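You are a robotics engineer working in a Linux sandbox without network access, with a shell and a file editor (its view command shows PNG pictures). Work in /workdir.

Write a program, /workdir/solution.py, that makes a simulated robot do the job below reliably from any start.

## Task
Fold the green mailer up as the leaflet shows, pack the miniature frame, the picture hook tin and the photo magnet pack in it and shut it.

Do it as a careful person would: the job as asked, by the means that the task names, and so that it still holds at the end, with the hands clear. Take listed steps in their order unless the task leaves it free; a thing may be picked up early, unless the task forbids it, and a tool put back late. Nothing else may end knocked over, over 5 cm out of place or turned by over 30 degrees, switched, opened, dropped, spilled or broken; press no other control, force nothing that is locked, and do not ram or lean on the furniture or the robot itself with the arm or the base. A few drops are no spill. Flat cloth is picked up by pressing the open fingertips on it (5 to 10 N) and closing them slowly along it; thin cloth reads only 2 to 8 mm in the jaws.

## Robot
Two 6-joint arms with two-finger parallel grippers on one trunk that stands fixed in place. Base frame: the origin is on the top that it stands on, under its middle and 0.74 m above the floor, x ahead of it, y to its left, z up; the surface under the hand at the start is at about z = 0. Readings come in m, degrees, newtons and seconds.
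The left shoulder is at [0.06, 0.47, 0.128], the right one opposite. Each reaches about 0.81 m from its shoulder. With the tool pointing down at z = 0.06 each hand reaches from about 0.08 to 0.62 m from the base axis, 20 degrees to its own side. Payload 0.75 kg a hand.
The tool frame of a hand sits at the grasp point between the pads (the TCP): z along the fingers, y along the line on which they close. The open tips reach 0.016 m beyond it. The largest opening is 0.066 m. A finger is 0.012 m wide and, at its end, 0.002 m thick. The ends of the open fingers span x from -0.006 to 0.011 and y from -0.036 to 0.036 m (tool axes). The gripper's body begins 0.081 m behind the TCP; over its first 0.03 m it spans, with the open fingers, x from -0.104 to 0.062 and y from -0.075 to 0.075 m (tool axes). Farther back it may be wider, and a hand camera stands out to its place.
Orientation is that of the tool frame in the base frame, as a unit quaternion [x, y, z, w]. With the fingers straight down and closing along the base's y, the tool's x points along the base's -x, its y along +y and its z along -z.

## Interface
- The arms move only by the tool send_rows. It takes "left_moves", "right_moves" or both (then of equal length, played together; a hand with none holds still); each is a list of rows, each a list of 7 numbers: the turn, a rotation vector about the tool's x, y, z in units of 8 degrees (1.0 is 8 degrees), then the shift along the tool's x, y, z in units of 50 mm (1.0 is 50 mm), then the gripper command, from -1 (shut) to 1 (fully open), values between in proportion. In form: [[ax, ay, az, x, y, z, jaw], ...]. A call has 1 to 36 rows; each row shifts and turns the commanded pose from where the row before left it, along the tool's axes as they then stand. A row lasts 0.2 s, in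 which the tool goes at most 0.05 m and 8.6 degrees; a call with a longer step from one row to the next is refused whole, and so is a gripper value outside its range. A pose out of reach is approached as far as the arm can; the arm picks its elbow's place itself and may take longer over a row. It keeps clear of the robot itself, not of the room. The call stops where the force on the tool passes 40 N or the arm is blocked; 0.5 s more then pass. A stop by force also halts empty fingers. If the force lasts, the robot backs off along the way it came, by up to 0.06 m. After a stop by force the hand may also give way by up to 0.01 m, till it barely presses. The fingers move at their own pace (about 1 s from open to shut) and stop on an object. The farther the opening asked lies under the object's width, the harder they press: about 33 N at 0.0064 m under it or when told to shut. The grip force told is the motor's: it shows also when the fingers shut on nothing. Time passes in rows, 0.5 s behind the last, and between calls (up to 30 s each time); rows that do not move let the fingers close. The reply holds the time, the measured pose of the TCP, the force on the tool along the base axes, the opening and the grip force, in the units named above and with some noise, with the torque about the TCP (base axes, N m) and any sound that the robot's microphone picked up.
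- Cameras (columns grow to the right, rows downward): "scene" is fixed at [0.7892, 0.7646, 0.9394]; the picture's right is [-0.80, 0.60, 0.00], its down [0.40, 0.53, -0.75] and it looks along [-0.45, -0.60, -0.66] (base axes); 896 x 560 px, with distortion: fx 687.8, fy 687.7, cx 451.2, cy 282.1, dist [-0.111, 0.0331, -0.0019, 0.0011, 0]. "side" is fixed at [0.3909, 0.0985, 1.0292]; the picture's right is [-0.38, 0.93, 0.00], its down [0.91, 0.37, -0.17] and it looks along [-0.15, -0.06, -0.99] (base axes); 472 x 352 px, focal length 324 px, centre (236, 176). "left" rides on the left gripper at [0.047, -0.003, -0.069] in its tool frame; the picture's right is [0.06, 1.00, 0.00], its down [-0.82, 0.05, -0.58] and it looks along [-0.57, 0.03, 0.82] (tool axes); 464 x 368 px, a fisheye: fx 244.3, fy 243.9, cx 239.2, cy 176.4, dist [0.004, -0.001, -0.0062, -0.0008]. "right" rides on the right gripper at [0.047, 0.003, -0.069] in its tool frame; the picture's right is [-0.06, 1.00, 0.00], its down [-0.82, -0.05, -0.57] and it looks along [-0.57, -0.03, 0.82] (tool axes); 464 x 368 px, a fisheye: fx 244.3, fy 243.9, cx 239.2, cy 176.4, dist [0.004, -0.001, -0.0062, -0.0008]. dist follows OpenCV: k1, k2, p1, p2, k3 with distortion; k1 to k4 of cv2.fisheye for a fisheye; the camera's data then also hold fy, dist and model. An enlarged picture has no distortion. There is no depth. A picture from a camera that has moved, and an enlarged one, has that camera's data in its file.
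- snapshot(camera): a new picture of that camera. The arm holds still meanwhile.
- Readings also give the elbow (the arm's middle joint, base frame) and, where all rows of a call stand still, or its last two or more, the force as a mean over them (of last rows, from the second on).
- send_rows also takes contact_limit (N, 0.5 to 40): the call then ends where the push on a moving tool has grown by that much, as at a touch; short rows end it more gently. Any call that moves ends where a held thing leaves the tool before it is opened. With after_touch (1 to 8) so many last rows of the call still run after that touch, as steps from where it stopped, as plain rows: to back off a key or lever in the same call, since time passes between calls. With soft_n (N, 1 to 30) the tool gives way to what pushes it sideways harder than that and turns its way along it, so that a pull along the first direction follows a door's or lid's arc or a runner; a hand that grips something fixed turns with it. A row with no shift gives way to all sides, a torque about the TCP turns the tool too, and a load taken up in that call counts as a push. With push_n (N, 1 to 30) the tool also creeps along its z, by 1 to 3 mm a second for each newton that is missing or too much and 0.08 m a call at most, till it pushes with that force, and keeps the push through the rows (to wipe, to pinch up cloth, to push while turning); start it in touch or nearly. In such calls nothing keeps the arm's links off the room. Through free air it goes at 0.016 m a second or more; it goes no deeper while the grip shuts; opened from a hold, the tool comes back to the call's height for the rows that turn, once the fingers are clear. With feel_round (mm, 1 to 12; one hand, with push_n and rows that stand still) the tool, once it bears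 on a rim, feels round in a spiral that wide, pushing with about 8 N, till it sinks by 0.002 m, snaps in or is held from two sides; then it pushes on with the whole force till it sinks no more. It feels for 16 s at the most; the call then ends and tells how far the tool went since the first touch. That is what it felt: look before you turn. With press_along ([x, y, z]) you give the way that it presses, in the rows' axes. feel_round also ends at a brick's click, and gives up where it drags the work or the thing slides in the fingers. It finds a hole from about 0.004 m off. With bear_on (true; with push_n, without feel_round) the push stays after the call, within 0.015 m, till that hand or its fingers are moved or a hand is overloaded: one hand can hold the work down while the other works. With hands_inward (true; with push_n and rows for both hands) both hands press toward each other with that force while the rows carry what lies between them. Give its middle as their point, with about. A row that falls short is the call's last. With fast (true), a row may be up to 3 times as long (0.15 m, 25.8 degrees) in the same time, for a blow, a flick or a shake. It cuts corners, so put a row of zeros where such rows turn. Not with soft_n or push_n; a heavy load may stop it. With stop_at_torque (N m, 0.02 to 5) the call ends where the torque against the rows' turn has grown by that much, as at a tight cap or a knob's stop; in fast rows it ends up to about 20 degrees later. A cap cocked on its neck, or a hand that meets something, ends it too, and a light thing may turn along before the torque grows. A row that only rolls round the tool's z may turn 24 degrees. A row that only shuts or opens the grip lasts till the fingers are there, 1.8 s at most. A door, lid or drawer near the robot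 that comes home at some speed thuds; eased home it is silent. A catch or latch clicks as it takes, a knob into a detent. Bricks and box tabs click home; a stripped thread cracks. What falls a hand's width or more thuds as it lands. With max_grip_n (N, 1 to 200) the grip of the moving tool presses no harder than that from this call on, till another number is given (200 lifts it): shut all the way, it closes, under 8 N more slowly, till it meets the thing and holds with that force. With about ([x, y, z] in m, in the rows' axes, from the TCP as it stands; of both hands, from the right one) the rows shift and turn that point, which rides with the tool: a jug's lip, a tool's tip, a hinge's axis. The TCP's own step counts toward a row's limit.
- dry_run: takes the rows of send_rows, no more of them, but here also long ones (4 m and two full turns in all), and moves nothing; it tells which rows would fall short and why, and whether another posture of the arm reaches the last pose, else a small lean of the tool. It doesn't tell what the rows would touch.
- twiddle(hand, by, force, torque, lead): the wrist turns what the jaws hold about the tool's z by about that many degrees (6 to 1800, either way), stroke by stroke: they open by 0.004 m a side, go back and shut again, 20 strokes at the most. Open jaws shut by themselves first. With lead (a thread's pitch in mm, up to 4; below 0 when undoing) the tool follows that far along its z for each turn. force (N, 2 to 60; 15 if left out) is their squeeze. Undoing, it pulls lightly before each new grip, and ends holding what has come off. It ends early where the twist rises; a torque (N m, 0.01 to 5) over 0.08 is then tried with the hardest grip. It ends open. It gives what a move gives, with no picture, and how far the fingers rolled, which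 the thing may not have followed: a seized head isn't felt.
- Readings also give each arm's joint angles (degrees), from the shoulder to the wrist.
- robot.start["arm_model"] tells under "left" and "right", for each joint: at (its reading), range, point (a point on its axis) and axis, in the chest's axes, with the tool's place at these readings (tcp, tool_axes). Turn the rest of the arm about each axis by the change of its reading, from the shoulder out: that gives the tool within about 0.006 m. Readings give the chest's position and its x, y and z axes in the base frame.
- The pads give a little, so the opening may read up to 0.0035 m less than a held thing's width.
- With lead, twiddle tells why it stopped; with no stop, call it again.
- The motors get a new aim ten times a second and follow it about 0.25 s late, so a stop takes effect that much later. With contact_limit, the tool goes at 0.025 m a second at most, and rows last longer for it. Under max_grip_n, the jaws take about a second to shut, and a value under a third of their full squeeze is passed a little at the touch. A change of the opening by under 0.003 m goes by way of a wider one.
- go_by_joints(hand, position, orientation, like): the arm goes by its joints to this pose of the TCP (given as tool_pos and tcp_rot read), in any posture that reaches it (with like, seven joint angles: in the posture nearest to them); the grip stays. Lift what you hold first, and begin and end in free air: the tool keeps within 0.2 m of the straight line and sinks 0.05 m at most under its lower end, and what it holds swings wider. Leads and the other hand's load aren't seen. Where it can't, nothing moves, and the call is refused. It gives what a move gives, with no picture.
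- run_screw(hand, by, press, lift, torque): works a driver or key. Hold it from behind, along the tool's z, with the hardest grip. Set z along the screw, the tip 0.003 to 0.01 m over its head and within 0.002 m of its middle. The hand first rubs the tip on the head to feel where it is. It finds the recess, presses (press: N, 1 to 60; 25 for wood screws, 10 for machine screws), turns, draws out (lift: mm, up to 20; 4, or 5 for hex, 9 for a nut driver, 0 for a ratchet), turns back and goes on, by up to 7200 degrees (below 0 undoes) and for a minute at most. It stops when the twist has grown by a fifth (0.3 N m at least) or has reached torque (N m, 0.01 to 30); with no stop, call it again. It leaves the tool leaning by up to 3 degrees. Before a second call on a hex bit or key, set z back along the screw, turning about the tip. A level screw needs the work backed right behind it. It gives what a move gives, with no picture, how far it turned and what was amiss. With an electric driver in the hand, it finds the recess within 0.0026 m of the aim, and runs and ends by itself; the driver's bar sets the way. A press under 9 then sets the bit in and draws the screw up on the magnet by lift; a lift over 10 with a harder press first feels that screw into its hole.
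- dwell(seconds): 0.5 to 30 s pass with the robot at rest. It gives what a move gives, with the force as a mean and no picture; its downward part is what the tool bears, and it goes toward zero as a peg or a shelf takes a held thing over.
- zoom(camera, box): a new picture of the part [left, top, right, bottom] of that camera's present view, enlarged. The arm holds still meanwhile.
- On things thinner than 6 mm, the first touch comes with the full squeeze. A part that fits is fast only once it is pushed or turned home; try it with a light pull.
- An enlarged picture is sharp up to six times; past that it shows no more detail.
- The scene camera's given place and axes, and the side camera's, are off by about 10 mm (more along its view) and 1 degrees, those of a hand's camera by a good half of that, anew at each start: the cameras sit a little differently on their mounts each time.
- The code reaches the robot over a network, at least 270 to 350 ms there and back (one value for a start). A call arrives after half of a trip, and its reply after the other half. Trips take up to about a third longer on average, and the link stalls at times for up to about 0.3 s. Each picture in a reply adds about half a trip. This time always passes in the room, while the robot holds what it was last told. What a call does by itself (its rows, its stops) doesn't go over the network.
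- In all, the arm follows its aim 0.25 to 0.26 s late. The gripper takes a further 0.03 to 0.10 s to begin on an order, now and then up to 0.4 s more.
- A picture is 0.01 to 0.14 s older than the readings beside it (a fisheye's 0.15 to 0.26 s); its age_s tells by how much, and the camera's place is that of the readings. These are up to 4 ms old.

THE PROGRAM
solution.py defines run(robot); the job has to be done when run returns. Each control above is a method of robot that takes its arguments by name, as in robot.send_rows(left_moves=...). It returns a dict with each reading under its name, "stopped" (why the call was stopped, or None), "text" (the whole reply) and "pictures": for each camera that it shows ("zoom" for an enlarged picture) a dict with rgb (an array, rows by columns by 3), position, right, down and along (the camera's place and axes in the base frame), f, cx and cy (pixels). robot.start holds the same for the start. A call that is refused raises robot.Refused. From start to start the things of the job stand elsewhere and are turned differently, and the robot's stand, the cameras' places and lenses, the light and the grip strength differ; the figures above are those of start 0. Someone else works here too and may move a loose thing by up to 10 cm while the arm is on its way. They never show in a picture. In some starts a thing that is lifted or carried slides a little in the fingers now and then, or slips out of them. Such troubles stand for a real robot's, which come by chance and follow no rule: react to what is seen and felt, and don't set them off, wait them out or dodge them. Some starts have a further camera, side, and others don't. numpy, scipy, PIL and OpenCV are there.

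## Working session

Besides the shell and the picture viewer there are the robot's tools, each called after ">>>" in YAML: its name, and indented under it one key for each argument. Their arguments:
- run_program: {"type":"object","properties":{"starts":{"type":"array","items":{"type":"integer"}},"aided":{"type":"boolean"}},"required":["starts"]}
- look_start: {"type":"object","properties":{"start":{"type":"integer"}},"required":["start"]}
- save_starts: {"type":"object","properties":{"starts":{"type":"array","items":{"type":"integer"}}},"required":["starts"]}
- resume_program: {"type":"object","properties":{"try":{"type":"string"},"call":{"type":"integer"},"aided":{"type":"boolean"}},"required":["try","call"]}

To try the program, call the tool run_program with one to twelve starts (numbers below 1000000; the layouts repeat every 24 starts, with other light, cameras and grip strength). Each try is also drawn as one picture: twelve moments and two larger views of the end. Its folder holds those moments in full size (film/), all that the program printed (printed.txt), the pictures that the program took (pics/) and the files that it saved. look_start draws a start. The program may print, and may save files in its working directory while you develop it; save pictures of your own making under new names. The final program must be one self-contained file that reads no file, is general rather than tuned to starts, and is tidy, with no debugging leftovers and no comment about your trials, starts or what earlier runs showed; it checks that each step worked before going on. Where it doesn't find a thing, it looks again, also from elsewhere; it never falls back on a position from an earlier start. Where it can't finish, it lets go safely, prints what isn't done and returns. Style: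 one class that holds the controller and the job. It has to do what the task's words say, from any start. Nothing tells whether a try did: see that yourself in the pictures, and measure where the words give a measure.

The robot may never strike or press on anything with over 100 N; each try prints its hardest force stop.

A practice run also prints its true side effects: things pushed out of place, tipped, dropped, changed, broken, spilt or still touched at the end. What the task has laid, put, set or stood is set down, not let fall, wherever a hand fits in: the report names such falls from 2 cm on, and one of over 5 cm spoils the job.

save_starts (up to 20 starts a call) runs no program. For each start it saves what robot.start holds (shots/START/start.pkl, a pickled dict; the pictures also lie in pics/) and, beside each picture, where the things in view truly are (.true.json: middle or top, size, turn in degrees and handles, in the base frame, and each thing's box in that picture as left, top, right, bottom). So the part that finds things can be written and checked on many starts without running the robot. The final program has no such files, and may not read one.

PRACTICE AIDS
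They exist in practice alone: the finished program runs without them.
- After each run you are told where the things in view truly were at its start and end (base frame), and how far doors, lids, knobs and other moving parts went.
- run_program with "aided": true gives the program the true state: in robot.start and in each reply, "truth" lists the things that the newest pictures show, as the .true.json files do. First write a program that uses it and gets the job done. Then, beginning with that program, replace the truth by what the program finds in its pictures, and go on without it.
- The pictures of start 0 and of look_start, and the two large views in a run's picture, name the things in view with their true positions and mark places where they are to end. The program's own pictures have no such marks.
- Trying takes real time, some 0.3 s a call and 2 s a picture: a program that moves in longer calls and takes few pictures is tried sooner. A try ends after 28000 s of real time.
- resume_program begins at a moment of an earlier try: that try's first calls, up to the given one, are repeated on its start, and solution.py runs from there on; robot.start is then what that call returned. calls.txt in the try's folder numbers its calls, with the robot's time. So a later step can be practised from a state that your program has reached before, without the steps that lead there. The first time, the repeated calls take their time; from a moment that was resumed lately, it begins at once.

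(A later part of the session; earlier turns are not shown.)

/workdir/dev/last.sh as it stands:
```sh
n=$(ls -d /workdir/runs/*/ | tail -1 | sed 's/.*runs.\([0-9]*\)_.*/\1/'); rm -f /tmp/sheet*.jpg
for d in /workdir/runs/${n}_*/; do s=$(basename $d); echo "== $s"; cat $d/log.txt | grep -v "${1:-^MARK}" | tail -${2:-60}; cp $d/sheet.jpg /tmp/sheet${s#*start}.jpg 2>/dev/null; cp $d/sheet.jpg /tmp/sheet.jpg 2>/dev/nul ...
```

>>> run_program:
  starts: [2,4,16]
  aided: true

```text
start 2: the program ran to its end; ended at 298 s after 161 calls; force stops 0; side effects: gift mailer is still touched; picture: runs/062_start2/film.png
truly, at the start (base frame, m): green mailer middle [0.241, -0.077, 0.002], turned 94.0 degrees; miniature frame middle [0.311, 0.467, 0.013], turned -179.0 degrees; green mailer inside top [0.237, -0.077, 0.003], turned 94.0 degrees; picture hook tin middle [0.312, 0.382, 0.013], turned -179.0 degrees; photo magnet pack middle [0.313, 0.297, 0.013], turned -179.0 degrees; green mailer left inner wall middle [0.257, -0.282, 0.002], turned to 0.0 degrees (shut 90.0, open 0.0); gift tray middle [0.312, 0.382, 0.006], turned -179.0 degrees; green mailer left wall top middle [0.254, -0.244, 0.002], turned to 0.0 degrees (shut 90.0, open 0.0); green mailer left front ear middle [0.34, -0.185, 0.002], turned to -0.0 degrees (shut 90.0, open 0.0); green mailer left outer wall middle [0.251, -0.206, 0.002], turned to -0.0 degrees (shut 90.0, open 0.0); green mailer left back ear middle [0.159, -0.199, 0.002], turned to 0.0 degrees (shut 90.0, open 0.0)
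truly, at the end (base frame, m): green mailer middle [0.276, -0.116, 0.002], turned 89.0 degrees; miniature frame middle [0.311, 0.467, 0.013], turned -179.0 degrees; green mailer inside top [0.272, -0.116, 0.003], turned 89.0 degrees; picture hook tin middle [0.312, 0.382, 0.013], turned -179.0 degrees; photo magnet pack middle [0.313, 0.297, 0.013], turned -179.0 degrees; green mailer front wall middle [0.332, -0.117, 0.037], turned to 89.8 degrees (shut 90.0, open 0.0); green mailer back wall middle [0.217, -0.115, 0.037], turned to 86.8 degrees (shut 90.0, open 0.0); green mailer left outer wall middle [0.274, -0.245, 0.002], turned to 0.1 degrees (shut 90.0, open 0.0); green mailer left front ear middle [0.346, -0.227, 0.036], turned to -37.7 degrees (shut 90.0, open 0.0); green mailer right lid wing middle [0.213, -0.007, 0.127], turned to -0.7 degrees (shut 90.0, open 0.0); green mailer right inner wall middle [0.277, -0.007, 0.083], turned to 39.5 degrees (shut 90.0, open 0.0); green mailer left back ear middle [0.206, -0.228, 0.035], turned to -24.4 degrees (shut 90.0, open 0.0); green mailer right wall top middle [0.278, 0.022, 0.059], turned to 54.4 degrees (shut 90.0, open 0.0); green mailer right front ear middle [0.308, -0.026, 0.036], turned to 89.2 degrees (shut 90.0, open 0.0); green mailer left wall top middle [0.274, -0.284, 0.002], turned to -0.3 degrees (shut 90.0, open 0.0); green mailer right back ear middle [0.244, -0.025, 0.037], turned to 89.3 degrees (shut 90.0, open 0.0)
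truly, parts that move: green mailer left inner wall turns from 90 (shut) to 0 (open) degrees: 0 at the start, 0 to 0.4 on the way, 0.4 at the end; green mailer left wall top turns from 90 (shut) to 0 (open) degrees: 0 at the start, -0.4 to 0.3 on the way, -0.3 at the end; green mailer left front ear turns from 90 (shut) to 0 (open) degrees: -0 at the start, -75.8 to 0.2 on the way, -37.7 at the end; green mailer left outer wall turns from 90 (shut) to 0 (open) degrees: -0 at the start, -0 to 0.6 on the way, 0.1 at the end; green mailer left back ear turns from 90 (shut) to 0 (open) degrees: 0 at the start, -50.1 to 0.4 on the way, -24.4 at the end; green mailer right outer wall turns from 90 (shut) to 0 (open) degrees: -0 at the start, -0.1 to 90.4 on the way, 89.2 at the end; green mailer right wall top turns from 90 (shut) to 0 (open) degrees: 0 at the start, 0 to 98.3 on the way, 54.4 at the end; green mailer right front ear turns from 90 (shut) to 0 (open) degrees: -0 at the start, -75.8 to 172 on the way, 89.2 at the end

start 4: the program ran to its end; ended at 312 s after 173 calls; force stops 1, the hardest at 40 N; side effects: gift mailer is still touched; picture: runs/062_start4/film.png
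truly, at the start (base frame, m): green mailer middle [0.32, -0.036, 0.002], turned 77.0 degrees; miniature frame middle [0.004, 0.314, 0.013], turned -93.0 degrees; green mailer inside top [0.316, -0.035, 0.003], turned 77.0 degrees; picture hook tin middle [0.089, 0.31, 0.013], turned -93.0 degrees; photo magnet pack middle [0.174, 0.306, 0.013], turned -93.0 degrees; green mailer left inner wall middle [0.274, -0.237, 0.002], turned to 0.0 degrees (shut 90.0, open 0.0); green mailer left wall top middle [0.283, -0.199, 0.002], turned to 0.0 degrees (shut 90.0, open 0.0); green mailer left front ear middle [0.383, -0.168, 0.002], turned to -0.0 degrees (shut 90.0, open 0.0); green mailer left outer wall middle [0.291, -0.161, 0.002], turned to -0.0 degrees (shut 90.0, open 0.0); gift tray middle [0.089, 0.31, 0.006], turned -93.0 degrees; green mailer right inner wall middle [0.366, 0.165, 0.002], turned to 0.0 degrees (shut 90.0, open 0.0); green mailer left back ear middle [0.206, -0.128, 0.002], turned to 0.0 degrees (shut 90.0, open 0.0); green mailer right wall top middle [0.357, 0.128, 0.002], turned to 0.0 degrees (shut 90.0, open 0.0)
truly, at the end (base frame, m): green mailer middle [0.278, -0.116, 0.002], turned 89.0 degrees; miniature frame middle [0.004, 0.314, 0.013], turned -93.0 degrees; green mailer inside top [0.274, -0.116, 0.003], turned 89.0 degrees; picture hook tin middle [0.089, 0.31, 0.013], turned -93.0 degrees; photo magnet pack middle [0.174, 0.306, 0.013], turned -93.0 degrees; green mailer front wall middle [0.335, -0.117, 0.037], turned to 88.5 degrees (shut 90.0, open 0.0); green mailer back wall middle [0.219, -0.115, 0.037], turned to 86.3 degrees (shut 90.0, open 0.0); green mailer left outer wall middle [0.275, -0.245, 0.002],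 turned to 0.1 degrees (shut 90.0, open 0.0); green mailer left front ear middle [0.346, -0.229, 0.035], turned to -31.6 degrees (shut 90.0, open 0.0); green mailer right inner wall middle [0.28, -0.007, 0.084], turned to 37.5 degrees (shut 90.0, open 0.0); green mailer right wall top middle [0.28, 0.021, 0.06], turned to 54.7 degrees (shut 90.0, open 0.0); green mailer right lid wing middle [0.196, -0.006, 0.122], turned to 1.2 degrees (shut 90.0, open 0.0); green mailer left back ear middle [0.206, -0.228, 0.035], turned to -25.6 degrees (shut 90.0, open 0.0); green mailer right front ear middle [0.311, -0.027, 0.036], turned to 89.1 degrees (shut 90.0, open 0.0); green mailer right back ear middle [0.246, -0.025, 0.037], turned to 88.8 degrees (shut 90.0, open 0.0); green mailer left wall top middle [0.274, -0.284, 0.002], turned to -0.3 degrees (shut 90.0, open 0.0)
truly, parts that move: green mailer left inner wall turns from 90 (shut) to 0 (open) degrees: 0 at the start, -0.2 to 0.5 on the way, 0.3 at the end; green mailer left wall top turns from 90 (shut) to 0 (open) degrees: 0 at the start, -0.5 to 0.2 on the way, -0.3 at the end; green mailer left front ear turns from 90 (shut) to 0 (open) degrees: -0 at the start, -64 to 0.2 on the way, -31.6 at the end; green mailer left outer wall turns from 90 (shut) to 0 (open) degrees: -0 at the start, -0.1 to 0.6 on the way, 0.1 at the end; green mailer right inner wall turns from 90 (shut) to 0 (open) degrees: 0 at the start, 0 to 69.2 on the way, 37.5 at the end; green mailer left back ear turns from 90 (shut) to 0 (open) degrees: 0 at the start, -52 to 0.4 on the way, -25.6 at the end; green mailer right wall top turns from 90 (shut) to 0 (open) degrees: 0 at the start, 0 to 98.9 on the way, 54.7 at the end; green mailer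 right outer wall turns from 90 (shut) to 0 (open) degrees: -0 at the start, -0 to 90.4 on the way, 89.2 at the end

start 16: the program crashed; ended at 102 s after 65 calls; force stops 6, the hardest at 40 N; side effects: gift mailer is still touched; picture: runs/062_start16/film.png
truly, at the start (base frame, m): green mailer middle [0.246, -0.076, 0.002], turned 67.0 degrees; miniature frame middle [0.013, 0.308, 0.013], turned -92.0 degrees; green mailer inside top [0.243, -0.074, 0.003], turned 67.0 degrees; picture hook tin middle [0.098, 0.305, 0.013], turned -92.0 degrees; photo magnet pack middle [0.183, 0.301, 0.013], turned -92.0 degrees; green mailer left front ear middle [0.285, -0.217, 0.002], turned to -0.0 degrees (shut 90.0, open 0.0); green mailer left inner wall middle [0.166, -0.266, 0.002], turned to 0.0 degrees (shut 90.0, open 0.0); green mailer right inner wall middle [0.327, 0.114, 0.002], turned to 0.0 degrees (shut 90.0, open 0.0); gift tray middle [0.098, 0.305, 0.006], turned -92.0 degrees; green mailer left wall top middle [0.181, -0.231, 0.002], turned to 0.0 degrees (shut 90.0, open 0.0); green mailer right wall top middle [0.312, 0.079, 0.002], turned to 0.0 degrees (shut 90.0, open 0.0); green mailer left outer wall middle [0.196, -0.195, 0.002], turned to -0.0 degrees (shut 90.0, open 0.0); green mailer right back ear middle [0.208, 0.065, 0.002], turned to 0.0 degrees (shut 90.0, open 0.0); green mailer right outer wall middle [0.297, 0.043, 0.002], turned to -0.0 degrees (shut 90.0, open 0.0); green mailer right lid wing middle [0.121, 0.095, 0.002], turned to 0.0 degrees (shut 90.0, open 0.0); green mailer front wall middle [0.331, -0.112, 0.002], turned to 0.0 degrees (shut 90.0, open 0.0)
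truly, at the end (base frame, m): green mailer middle [0.267, -0.132, 0.002], turned 87.0 degrees; miniature frame middle [0.013, 0.308, 0.013], turned -92.0 degrees; green mailer inside top [0.263, -0.132, 0.003], turned 87.0 degrees; picture hook tin middle [0.098, 0.305, 0.013], turned -92.0 degrees; photo magnet pack middle [0.183, 0.301, 0.013], turned -92.0 degrees; green mailer front wall middle [0.359, -0.138, 0.002], turned to 0.0 degrees (shut 90.0, open 0.0); green mailer back wall middle [0.175, -0.127, 0.002], turned to 0.0 degrees (shut 90.0, open 0.0); green mailer left front ear middle [0.351, -0.252, 0.002], turned to 0.0 degrees (shut 90.0, open 0.0); green mailer right outer wall middle [0.274, -0.003, 0.002], turned to 0.0 degrees (shut 90.0, open 0.0); green mailer right back ear middle [0.183, -0.012, 0.002], turned to 0.2 degrees (shut 90.0, open 0.0); green mailer right front ear middle [0.364, -0.022, 0.002], turned to 0.0 degrees (shut 90.0, open 0.0); green mailer right wall top middle [0.277, 0.035, 0.002], turned to -0.0 degrees (shut 90.0, open 0.0); green mailer left outer wall middle [0.26, -0.261, 0.002], turned to 0.0 degrees (shut 90.0, open 0.0); green mailer left back ear middle [0.17, -0.242, 0.002], turned to 0.0 degrees (shut 90.0, open 0.0); green mailer left wall top middle [0.257, -0.3, 0.002], turned to 0.3 degrees (shut 90.0, open 0.0); green mailer lid middle [0.085, -0.122, 0.002], turned to -0.0 degrees (shut 90.0, open 0.0)
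truly, parts that move: green mailer left front ear turns from 90 (shut) to 0 (open) degrees: -0 at the start, -0 to -0 on the way, 0 at the end; green mailer left inner wall turns from 90 (shut) to 0 (open) degrees: 0 at the start, -0.1 to 0 on the way, -0 at the end; green mailer right inner wall turns from 90 (shut) to 0 (open) degrees: 0 at the start, 0 to 0 on the way, 0 at the end; green mailer left wall top turns from 90 (shut) to 0 (open) degrees: 0 at the start, 0 to 0.4 on the way, 0.3 at the end; green mailer right wall top turns from 90 (shut) to 0 (open) degrees: 0 at the start, 0 to 0 on the way, -0 at the end; green mailer left outer wall turns from 90 (shut) to 0 (open) degrees: -0 at the start, -0 to 0.1 on the way, 0 at the end; green mailer right back ear turns from 90 (shut) to 0 (open) degrees: 0 at the start, 0 to 0.2 on the way, 0.2 at the end; green mailer right outer wall turns from 90 (shut) to 0 (open) degrees: -0 at the start, -0 to 0.1 on the way, 0 at the end
Traceback (most recent call last):
  File "solution.py", line 364, in run
    drag(s,(min(.295,e-.155),-0.135,0)); front0(s); ear0(s); back(s); front(s); ears(s,1); side(s,1)
                                         ~~~~~~^^^
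  File "solution.py", line 310, in front0
    zt=(scoop if over else prise)(s,'right',(56.5,-45),0,0,'front',71); f=flap(s,(56.5,-45),0,0,183,zt)
  File "solution.py", line 256, in prise
    raise RuntimeError('prise failed')
RuntimeError: prise failed
```

```bash
cd /workdir; bash dev/last.sh '^MARK\|^branch' 75 | sed 's/ e\[[-0-9,]*\]//g; s/ F\[[-0-9]*,[-0-9]*,\([-0-9]*\)\]/ f\1/g; s/ w[0-9]*\b//g; s/ [bf]ear-=[-0-9]*//g; s/ wing.=-\?[12]\b//' | cut -c1-170
```

```text
== 062_start16
[4] slide: L [9,77,6] f14 | R [27,-124,4] f10 | box [265,-121,2] -7  | 
[5] slide: L [6,73,6] f13 | R [31,-124,4] f9 | box [269,-134,2] -2  | 
[6] slide: L [10,73,126] f-4 | R [33,-123,122] f-6 | box [268,-134,2] -1  | 
[10] held: L [-15,17,6] f18 | R [134,-44,114] f-1 | box [268,-134,2] -1  | 
   t8 D5 a0.2 x0 5.4 z -6.7 x -0.5 dz -2.0 f[11,0,13]
   t20 D5 a1.2 x0 8.8 z -14.7 x -5.8 dz -7.8 f[10,1,6]
  STOP stopped in row 4 (right hand): the force on the tool passed its limit at 40 N (the readings are from after the stop); the commanded pose is now the me
[19] prise: R [93,-46,-1] f2 | box [268,-134,2] -1  | 
   t8 D5 a0.0 x0 2.6 z -7.6 x -3.2 dz -1.3 f[16,3,9]
   t20 D5 a1.0 x0 6.0 z -14.6 x -2.4 dz -7.3 f[17,5,4]
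  STOP stopped in row 3 (right hand): the force on the tool passed its limit at 40 N (the readings are from after the stop); the commanded pose is now the me
[28] prise: L [-14,19,7] f3 | R [96,-50,-1] f1 | box [266,-133,2] -2  | 
   t8 D5 a0.0 x0 4.4 z -7.3 x -2.4 dz -1.3 f[12,1,8]
   t20 D5 a1.0 x0 7.4 z -13.4 x -2.3 dz -8.3 f[14,3,2]
  STOP stopped in row 3 (right hand): the force on the tool passed its limit at 40 N (the readings are from after the stop); the commanded pose is now the me
[37] prise: R [97,-47,-3] f2 | box [266,-133,2] -3  | 
   t8 D5 a0.0 x0 4.4 z -7.3 x -1.7 dz -1.2 f[11,0,8]
   t20 D5 a1.1 x0 5.6 z -14.8 x -1.7 dz -7.1 f[15,4,5]
  STOP stopped in row 3 (right hand): the force on the tool passed its limit at 40 N (the readings are from after the stop); the commanded pose is now the me
[46] prise:  | box [267,-132,2] -3  | 
   t8 D5 a0.0 x0 5.5 z -7.1 x -3.3 dz -1.6 f[11,1,8]
   t20 D5 a1.3 x0 6.3 z -13.9 x -2.9 dz -7.7 f[10,1,1]
  STOP stopped in row 4 (right hand): the force on the tool passed its limit at 40 N (the readings are from after the stop); the commanded pose is now the me
[55] prise: R [96,-49,2] f2 | box [267,-132,2] -3  | 
   t8 D5 a0.0 x0 4.9 z -6.9 x -2.7 dz -1.8 f[11,-1,10]
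   t20 D5 a1.1 x0 7.5 z -15.1 x -3.1 dz -7.0 f[13,4,5]
  STOP stopped in row 3 (right hand): the force on the tool passed its limit at 40 N (the readings are from after the stop); the commanded pose is now the me
[64] prise: R [96,-46,-3] f1 | box [267,-132,2] -3  | 
== 062_start2
[4] slide: L [18,74,8] f14 | R [0,-119,4] f5 | box [282,-129,2] 2  | 
[5] slide: L [20,76,127] f-4 | R [-1,-116,123] f-4 | box [283,-129,2] 2  | 
[9] held: L [-15,17,8] f19 | R [136,-44,112] f-2 | box [283,-129,2] 2  | 
   t8 D5 a0.2 x0 5.8 z 0.8 x 4.7 dz -0.2 f[16,1,13]
   t20 D5 a0.5 x0 8.4 z 0.6 x 6.5 dz 0.5 f[15,3,12]
[18] prise: R [54,-37,54] f-2 | box [280,-130,2] 0  | 
   t8 D5 a0.1 x0 3.5 z 0.7 x -0.0 dz -0.1 f[10,-2,12]
   t20 D5 a1.3 x0 5.7 z 0.9 x 0.8 dz 0.3 f[11,1,10]
[27] prise: L [-12,18,9] f23 | R [65,-39,53] f-4 | box [272,-132,2] -5  | front=49
[30] front0: L [-7,13,111] f-4 | R [99,-47,111] f-4 | box [272,-130,2] -5  | front=45
[35] slide: L [-82,161,129] f-1 | R [-75,-25,4] f18 | box [296,-129,2] -4  | front=44
[36] slide: R [-74,-27,4] f16 | box [306,-133,2] -4  | front=44
[37] slide: R [-78,-25,54] f-6 | box [307,-134,2] -4  | front=44
[40] held: R [-94,-25,3] f18 | box [307,-134,2] -4  | front=44
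   t8 D5 a0.6 x0 8.1 z 4.0 x 4.9 dz 0.1 f[-4,18,18]
   t20 D5 a0.6 x0 8.5 z 4.2 x 5.5 dz -0.0 f[-4,16,15]
[49] prise: L [-97,113,28] f2 | R [-93,-25,3] f36 | box [311,-142,2] -5  | bear+=13
   t8 D5 a12.7 x0 8.3 z 4.1 x 0.2 dz 0.2 f[-3,19,16]
   t20 D5 a12.7 x0 8.2 z 4.4 x 4.6 dz 0.3 f[-4,19,17]
[58] prise: L [-102,81,48] f0 | R [-94,-25,4] f25 | box [312,-139,2] -5  | bear+=61
[69] pinch: L [-103,100,11] f1 | R [8,-192,4] f19 | box [311,-140,2] -5  | bear+=51
[70] 128: L [-38,99,37] f0 | R [10,-193,4] f14 | box [309,-136,2] -5  | back=130 bear+=-19
[72] 150: L [-32,99,30] f7 | R [-10,5,37] f23 | box [318,-134,2] -2  | back=144 front=44 bear+=-35
   creep cmd 153 a 150.9 f 14 tip [-1.4  6.7 30. ]
   creep cmd 157 a 153.8 f 18 tip [-2.1  6.  26.5]
[77] press: L [-20,96,27] f2 | R [-11,4,27] f18 | box [318,-134,2] -2  | back=154 front=44 bear+=-50
[78] again: L [-25,97,30] f1 | R [-14,4,31] f0 | box [319,-132,2] -2  | back=148 front=44 bear+=-37
[82] free: L [-86,157,69] f-4 | R [-49,-222,109] f-1 | box [308,-134,2] -8  | back=89 bear+=-11
[89] slide: L [-22,127,7] f6 | R [82,-79,134] f-1 | box [293,-114,2] -4  | back=85 front=43 bear+=-11
[90] slide: L [-23,127,7] f3 | box [283,-116,2] -2  | back=84 front=43 bear+=-11
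[91] slide: L [-19,129,53] f-5 | box [280,-117,2] -1  | back=84 front=43 bear+=-11
[95] held: L [-30,123,7] f21 | R [132,19,98] f-2 | box [280,-117,2] -1  | back=84 front=43 bear+=-11
[96] 120: R [10,32,63] f0 | box [279,-118,2] -2  | back=84 front=120 bear+=-11
   creep cmd 147 a 142.4 f 9 tip [-5.9 29.4 44.8]
   creep cmd 151 a 147.1 f 16 tip [-8.2 29.2 40.6]
   creep cmd 155 a 152.4 f 22 tip [-10.2  28.8  35.4]
   creep cmd 157.0 a 162.2 f 22 tip [-14.   28.7  26.3]
[104] dwelt: R [-14,29,26] f22 | box [279,-118,2] -2  | back=84 front=162 bear+=-11 fear+=-76
[107] free: R [63,29,121] f-4 | box [279,-118,2] -2  | back=84 front=95 bear+=-11 fear+=-38
[115] unbent: L [22,127,27] f-5 | R [10,-32,3] f17 | box [278,-116,2] -2  | back=83 front=89 bear+=-11 fear+=20
[118] swept fear+: L [59,61,46] f2 | box [278,-116,2] -2  | back=83 front=81 bear+=-11 fear+=137
[119] squeezed: L [50,60,43] f0 | box [278,-116,2] -2  | back=83 front=90 bear+=-11 fear+=172
[120] rest: L [50,178,59] f-5 | box [276,-116,2] -1  | back=83 front=90 fear+=92
[122] unbent: L [-28,122,31] f3 | box [276,-116,2] -1  | back=90 front=90 bear+=26 fear+=92
[125] swept bear+: L [-67,61,49] f4 | box [277,-117,2] -1  | back=77 front=90 bear+=138 fear+=92
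[126] squeezed: L [-56,61,49] f7 | box [277,-117,2] -1  | back=89 front=90 bear+=172 fear+=92
[127] rest: L [-49,177,63] f-6 | box [277,-117,2] -1  | back=92 front=90 bear+=91 fear+=92
[129] ears: L [-1,226,174] f-5 | box [277,-117,2] -1  | back=92 front=90 bear+=91 fear+=92
   t8 D5 a0.0 x0 7.3 z 3.4 x 5.0 dz 0.1 f[-4,20,20]
   t20 D5 a0.1 x0 8.8 z 3.5 x 6.0 dz 0.1 f[-8,20,20]
[139] prise: L [-5,146,115] f0 | box [277,-116,2] -1  | back=91 front=90 bear+=91 fear+=91 top+=1
   t8 D5 a0.5 x0 7.2 z 3.5 x 4.7 dz 0.3 f[-4,18,14]
   t20 D5 a0.5 x0 9.6 z 3.4 x 7.2 dz 0.3 f[-5,16,17]
[148] prise:  | box [276,-116,2] -1  | back=91 front=90 bear+=91 fear+=91 inner+=9 outer+=43 top+=10
[150] raised: L [2,61,127] f-2 | box [276,-116,2] -1  | back=91 front=90 bear+=91 fear+=91 inner+=5 outer+=90 top+=6
[152] rest: L [0,254,125] f-1 | box [276,-116,2] -1  | back=91 front=90 bear+=91 fear+=91 inner+=1 top+=1
[153] 135: L [3,91,105] f2 | box [276,-116,2] -1  | back=91 front=90 bear+=91 fear+=91 inner+=14 outer+=90 top+=24
[155] 180: L [3,74,71] f0 | box [276,-116,2] -1  | back=88 front=90 bear+=91 fear+=91 inner+=12 outer+=88 top+=75
[156] 210: L [3,78,48] f2 | box [276,-116,2] -1  | back=88 front=90 bear+=90 fear+=89 inner+=19 outer+=88 top+=98
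[158] down: L [3,83,33] f2 | box [276,-116,2] -1  | back=87 front=90 bear+=89 fear+=90 inner+=66 outer+=89 top+=96
[159] shut:  | box [276,-116,2] -1  | back=87 front=90 bear+=89 fear+=90 inner+=71 outer+=89 top+=93
[161] side: L [1,180,150] f-1 | box [276,-116,2] -1  | back=87 front=90 bear+=89 fear+=89 inner+=40 top+=54
== 062_start4
[4] slide: L [7,81,5] f12 | R [12,-133,4] f1 | box [301,-124,2] -6  | 
[5] slide: L [6,79,5] f15 | R [14,-133,4] f7 | box [301,-131,2] -3  | 
[6] slide: L [8,84,120] f-5 | R [14,-134,125] f-5 | box [299,-132,2] -2  | 
[10] held: L [-15,18,5] f18 | R [136,-43,113] f-2 | box [299,-132,2] -2  | 
   t8 D5 a0.1 x0 7.7 z 2.4 x 7.0 dz -0.1 f[13,1,12]
   t20 D5 a0.1 x0 8.1 z 2.5 x 4.7 dz 0.2 f[12,1,10]
[19] prise: R [52,-37,56] f-1 | box [297,-131,2] -3  | front=1
   t8 D5 a1.1 x0 4.5 z 2.4 x 2.5 dz -0.3 f[9,-3,11]
   t20 D5 a1.2 x0 8.3 z 2.2 x 6.8 dz 0.4 f[17,4,11]
[28] prise: L [-13,19,5] f20 | R [68,-38,57] f-4 | box [291,-133,2] -6  | front=46
[31] front0: L [-11,11,108] f-5 | R [103,-44,113] f-5 | box [291,-131,2] -6  | front=42
[35] held: L [-58,163,130] f-2 | R [-97,-24,5] f21 | box [291,-131,2] -6  | 
   t8 D5 a0.4 x0 8.2 z 1.6 x 5.0 dz 0.1 f[-5,21,18]
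   t20 D5 a0.4 x0 9.5 z 2.2 x 6.7 dz 0.2 f[-3,16,12]
[44] prise: L [-97,79,49] f0 | box [291,-131,2] -6  | 
   t8 D5 a0.7 x0 6.8 z 1.5 x 5.2 dz 0.1 f[-5,24,20]
   t20 D5 a0.7 x0 8.0 z 2.3 x 7.4 dz 0.1 f[-3,17,19]
[53] prise: L [-103,80,47] f0 | box [291,-131,2] -6  | bear+=1
   t8 D5 a1.1 x0 8.1 z 1.6 x 5.6 dz 0.2 f[-3,19,15]
   t20 D5 a1.1 x0 8.2 z 2.2 x 5.6 dz 0.3 f[-5,20,19]
[62] prise: L [-99,111,28] f4 | R [-97,-23,5] f38 | box [294,-139,2] -7  | bear+=14
   t8 D5 a12.7 x0 8.4 z 1.4 x 3.6 dz 0.4 f[-5,21,18]
   t20 D5 a12.7 x0 8.5 z 2.3 x 6.9 dz -0.0 f[-4,18,17]
[71] prise: L [-101,84,43] f1 | box [295,-137,2] -8  | bear+=52
[82] pinch: L [-105,99,13] f4 | R [11,-193,4] f16 | box [294,-139,2] -8  | bear+=52
[83] 128: L [-30,104,37] f1 | box [289,-137,2] -6  | bear+=-17
[85] 150: L [-25,102,32] f8 | R [-12,9,37] f23 | box [302,-136,2] -2  | back=146 front=41 lid=-19 bear+=-34
   creep cmd 153 a 151.3 f 16 tip [ 0.2  9.3 30.6]
   creep cmd 157 a 154.4 f 23 tip [ 0.3  8.9 27.5]
[90] press: L [-18,97,29] f3 | R [-12,7,27] f23 | box [302,-136,2] -2  | back=154 front=41 lid=-19 bear+=-51
[91] again: L [-23,101,31] f0 | R [-15,8,33] f4 | box [304,-136,2] -2  | back=148 front=41 lid=-19 bear+=-36
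[95] free: L [-82,161,71] f-5 | R [-57,-217,109] f0 | box [294,-135,2] -7  | lid=-19 bear+=-13
[102] slide: L [-23,127,6] f5 | R [80,-75,131] f-2 | box [286,-115,2] -6  | back=83 front=40 bear+=-13
[103] slide: L [-23,127,6] f6 | box [282,-115,2] -5  | back=82 front=40 lid=-20 bear+=-13
[104] slide: L [-16,129,52] f-6 | box [281,-115,2] -4  | back=82 front=40 lid=-20 bear+=-13
[108] held: L [-30,123,5] f21 | R [127,25,103] f-3 | box [281,-116,2] -5  | back=82 front=40 lid=-20 bear+=-13
[109] 120: R [14,31,62] f1 | box [281,-116,2] -5  | back=82 front=116 lid=-20 bear+=-13
   creep cmd 147 a 141.4 f 9 tip [-0.7 29.7 43.5]
   creep cmd 151 a 146.6 f 17 tip [-3.  29.3 39.4]
   creep cmd 155 a 152.3 f 24 tip [-5.4 29.  34.4]
   creep cmd 155 a 159.1 f 18 tip [-8.  28.6 28.8]
[116] dwelt: R [-8,29,29] f18 | box [281,-116,2] -5  | back=82 front=159 lid=-20 bear+=-13 fear+=-64
[119] free: R [70,30,120] f-5 | box [281,-116,2] -5  | back=82 front=93 lid=-20 bear+=-13 fear+=-32
[127] unbent: L [24,127,30] f-5 | R [5,-28,5] f24 | box [281,-113,2] -4  | back=82 front=88 bear+=-13 fear+=28
[130] swept fear+: L [60,61,42] f2 | box [281,-113,2] -4  | back=82 front=81 lid=-20 bear+=-13 fear+=134
[131] squeezed: L [57,60,41] f0 | box [280,-113,2] -4  | back=82 front=89 lid=-20 bear+=-13 fear+=172
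  STOP stopped in row 6 (right hand): the force on the tool passed its limit at 40 N (the readings are from after the stop); the commanded pose is now the me
[132] rest: L [45,81,46] f2 | R [6,-24,6] f0 | box [278,-116,2] -3  | back=81 front=88 bear+=-13 fear+=113
[134] unbent: L [-23,121,30] f4 | R [7,-27,5] f13 | box [277,-115,2] -1  | back=90 front=89 bear+=24 fear+=93
[137] swept bear+: L [-69,61,43] f4 | box [277,-115,2] -1  | back=77 front=89 lid=-21 bear+=143 fear+=93
[138] squeezed: L [-53,63,43] f5 | box [277,-115,2] -1  | back=88 front=89 lid=-21 bear+=172 fear+=93
[139] rest: L [-48,180,59] f-7 | box [277,-115,2] -1  | back=87 front=89 bear+=90 fear+=93
[141] ears: L [-3,228,167] f-5 | box [277,-115,2] -1  | back=87 front=89 lid=-22 bear+=90 fear+=93
   t8 D5 a0.0 x0 7.2 z 1.8 x 3.4 dz 0.0 f[-7,23,21]
   t20 D5 a0.1 x0 8.9 z 2.6 x 6.0 dz -0.1 f[-6,19,18]
[151] prise: L [-4,144,115] f-2 | box [277,-115,2] -1  | back=87 front=89 bear+=90 fear+=93 inner+=1 top+=1
   t8 D5 a0.5 x0 6.7 z 1.8 x 5.9 dz 0.0 f[-7,26,23]
   t20 D5 a0.3 x0 6.7 z 2.5 x 5.8 dz 0.0 f[-4,16,18]
[160] prise: L [-3,145,111] f-2 | box [277,-115,2] -1  | back=86 front=88 bear+=90 fear+=93 inner+=10 outer+=42 top+=10
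[162] raised: L [0,61,125] f-2 | box [277,-116,2] -1  | back=86 front=88 lid=-22 bear+=90 fear+=93 inner+=5 outer+=90 top+=6
[164] rest: L [3,252,124] f0 | box [277,-116,2] -1  | back=86 front=88 lid=-22 bear+=90 fear+=93 inner+=1 top+=1
[165] 135: L [-2,93,101] f0 | box [277,-116,2] -1  | back=86 front=88 bear+=91 fear+=93 inner+=14 outer+=90 top+=27
[167] 180: L [-2,74,68] f0 | box [277,-116,2] -1  | back=86 front=88 bear+=90 fear+=93 inner+=12 outer+=90 top+=74
[168] 210: L [-2,79,44] f2 | box [277,-116,2] -1  | back=86 front=88 bear+=90 fear+=93 inner+=19 outer+=90 top+=99
[170] down: L [-3,85,30] f3 | box [278,-116,2] -1  | back=86 front=88 bear+=89 fear+=89 inner+=66 outer+=89 top+=97
[171] shut:  | box [278,-116,2] -1  | back=86 front=88 bear+=89 fear+=89 inner+=69 outer+=89 top+=94
[173] side: L [-4,178,149] f2 | box [278,-116,2] -1  | back=86 front=88 bear+=89 fear+=89 inner+=38 top+=55
```

```bash
cd /workdir; grep -E '210|down|shut' runs/062_start2/log.txt | cut -c1-110; python3 -c "
import cv2,numpy as np
a=cv2.imread('runs/062_start2/sheet.jpg'); print(a.shape); cv2.imwrite('/tmp/s.jpg',a[-600:])"
```

```text
[156] 210: L [3,78,48] e[3,-1,5] F[-3,6,2] w66 | box [276,-116,2] -1  | back=88 front=90 bear-=-24 fear-=-38 b
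[158] down: L [3,83,33] e[3,-6,8] F[0,2,2] w22 | box [276,-116,2] -1  | back=87 front=90 bear-=-24 fear-=-38 b
[159] shut:  | box [276,-116,2] -1  | back=87 front=90 bear-=-24 fear-=-38 bear+=89 fear+=90 inner+=71 outer+=
(1200, 1440, 3)
```

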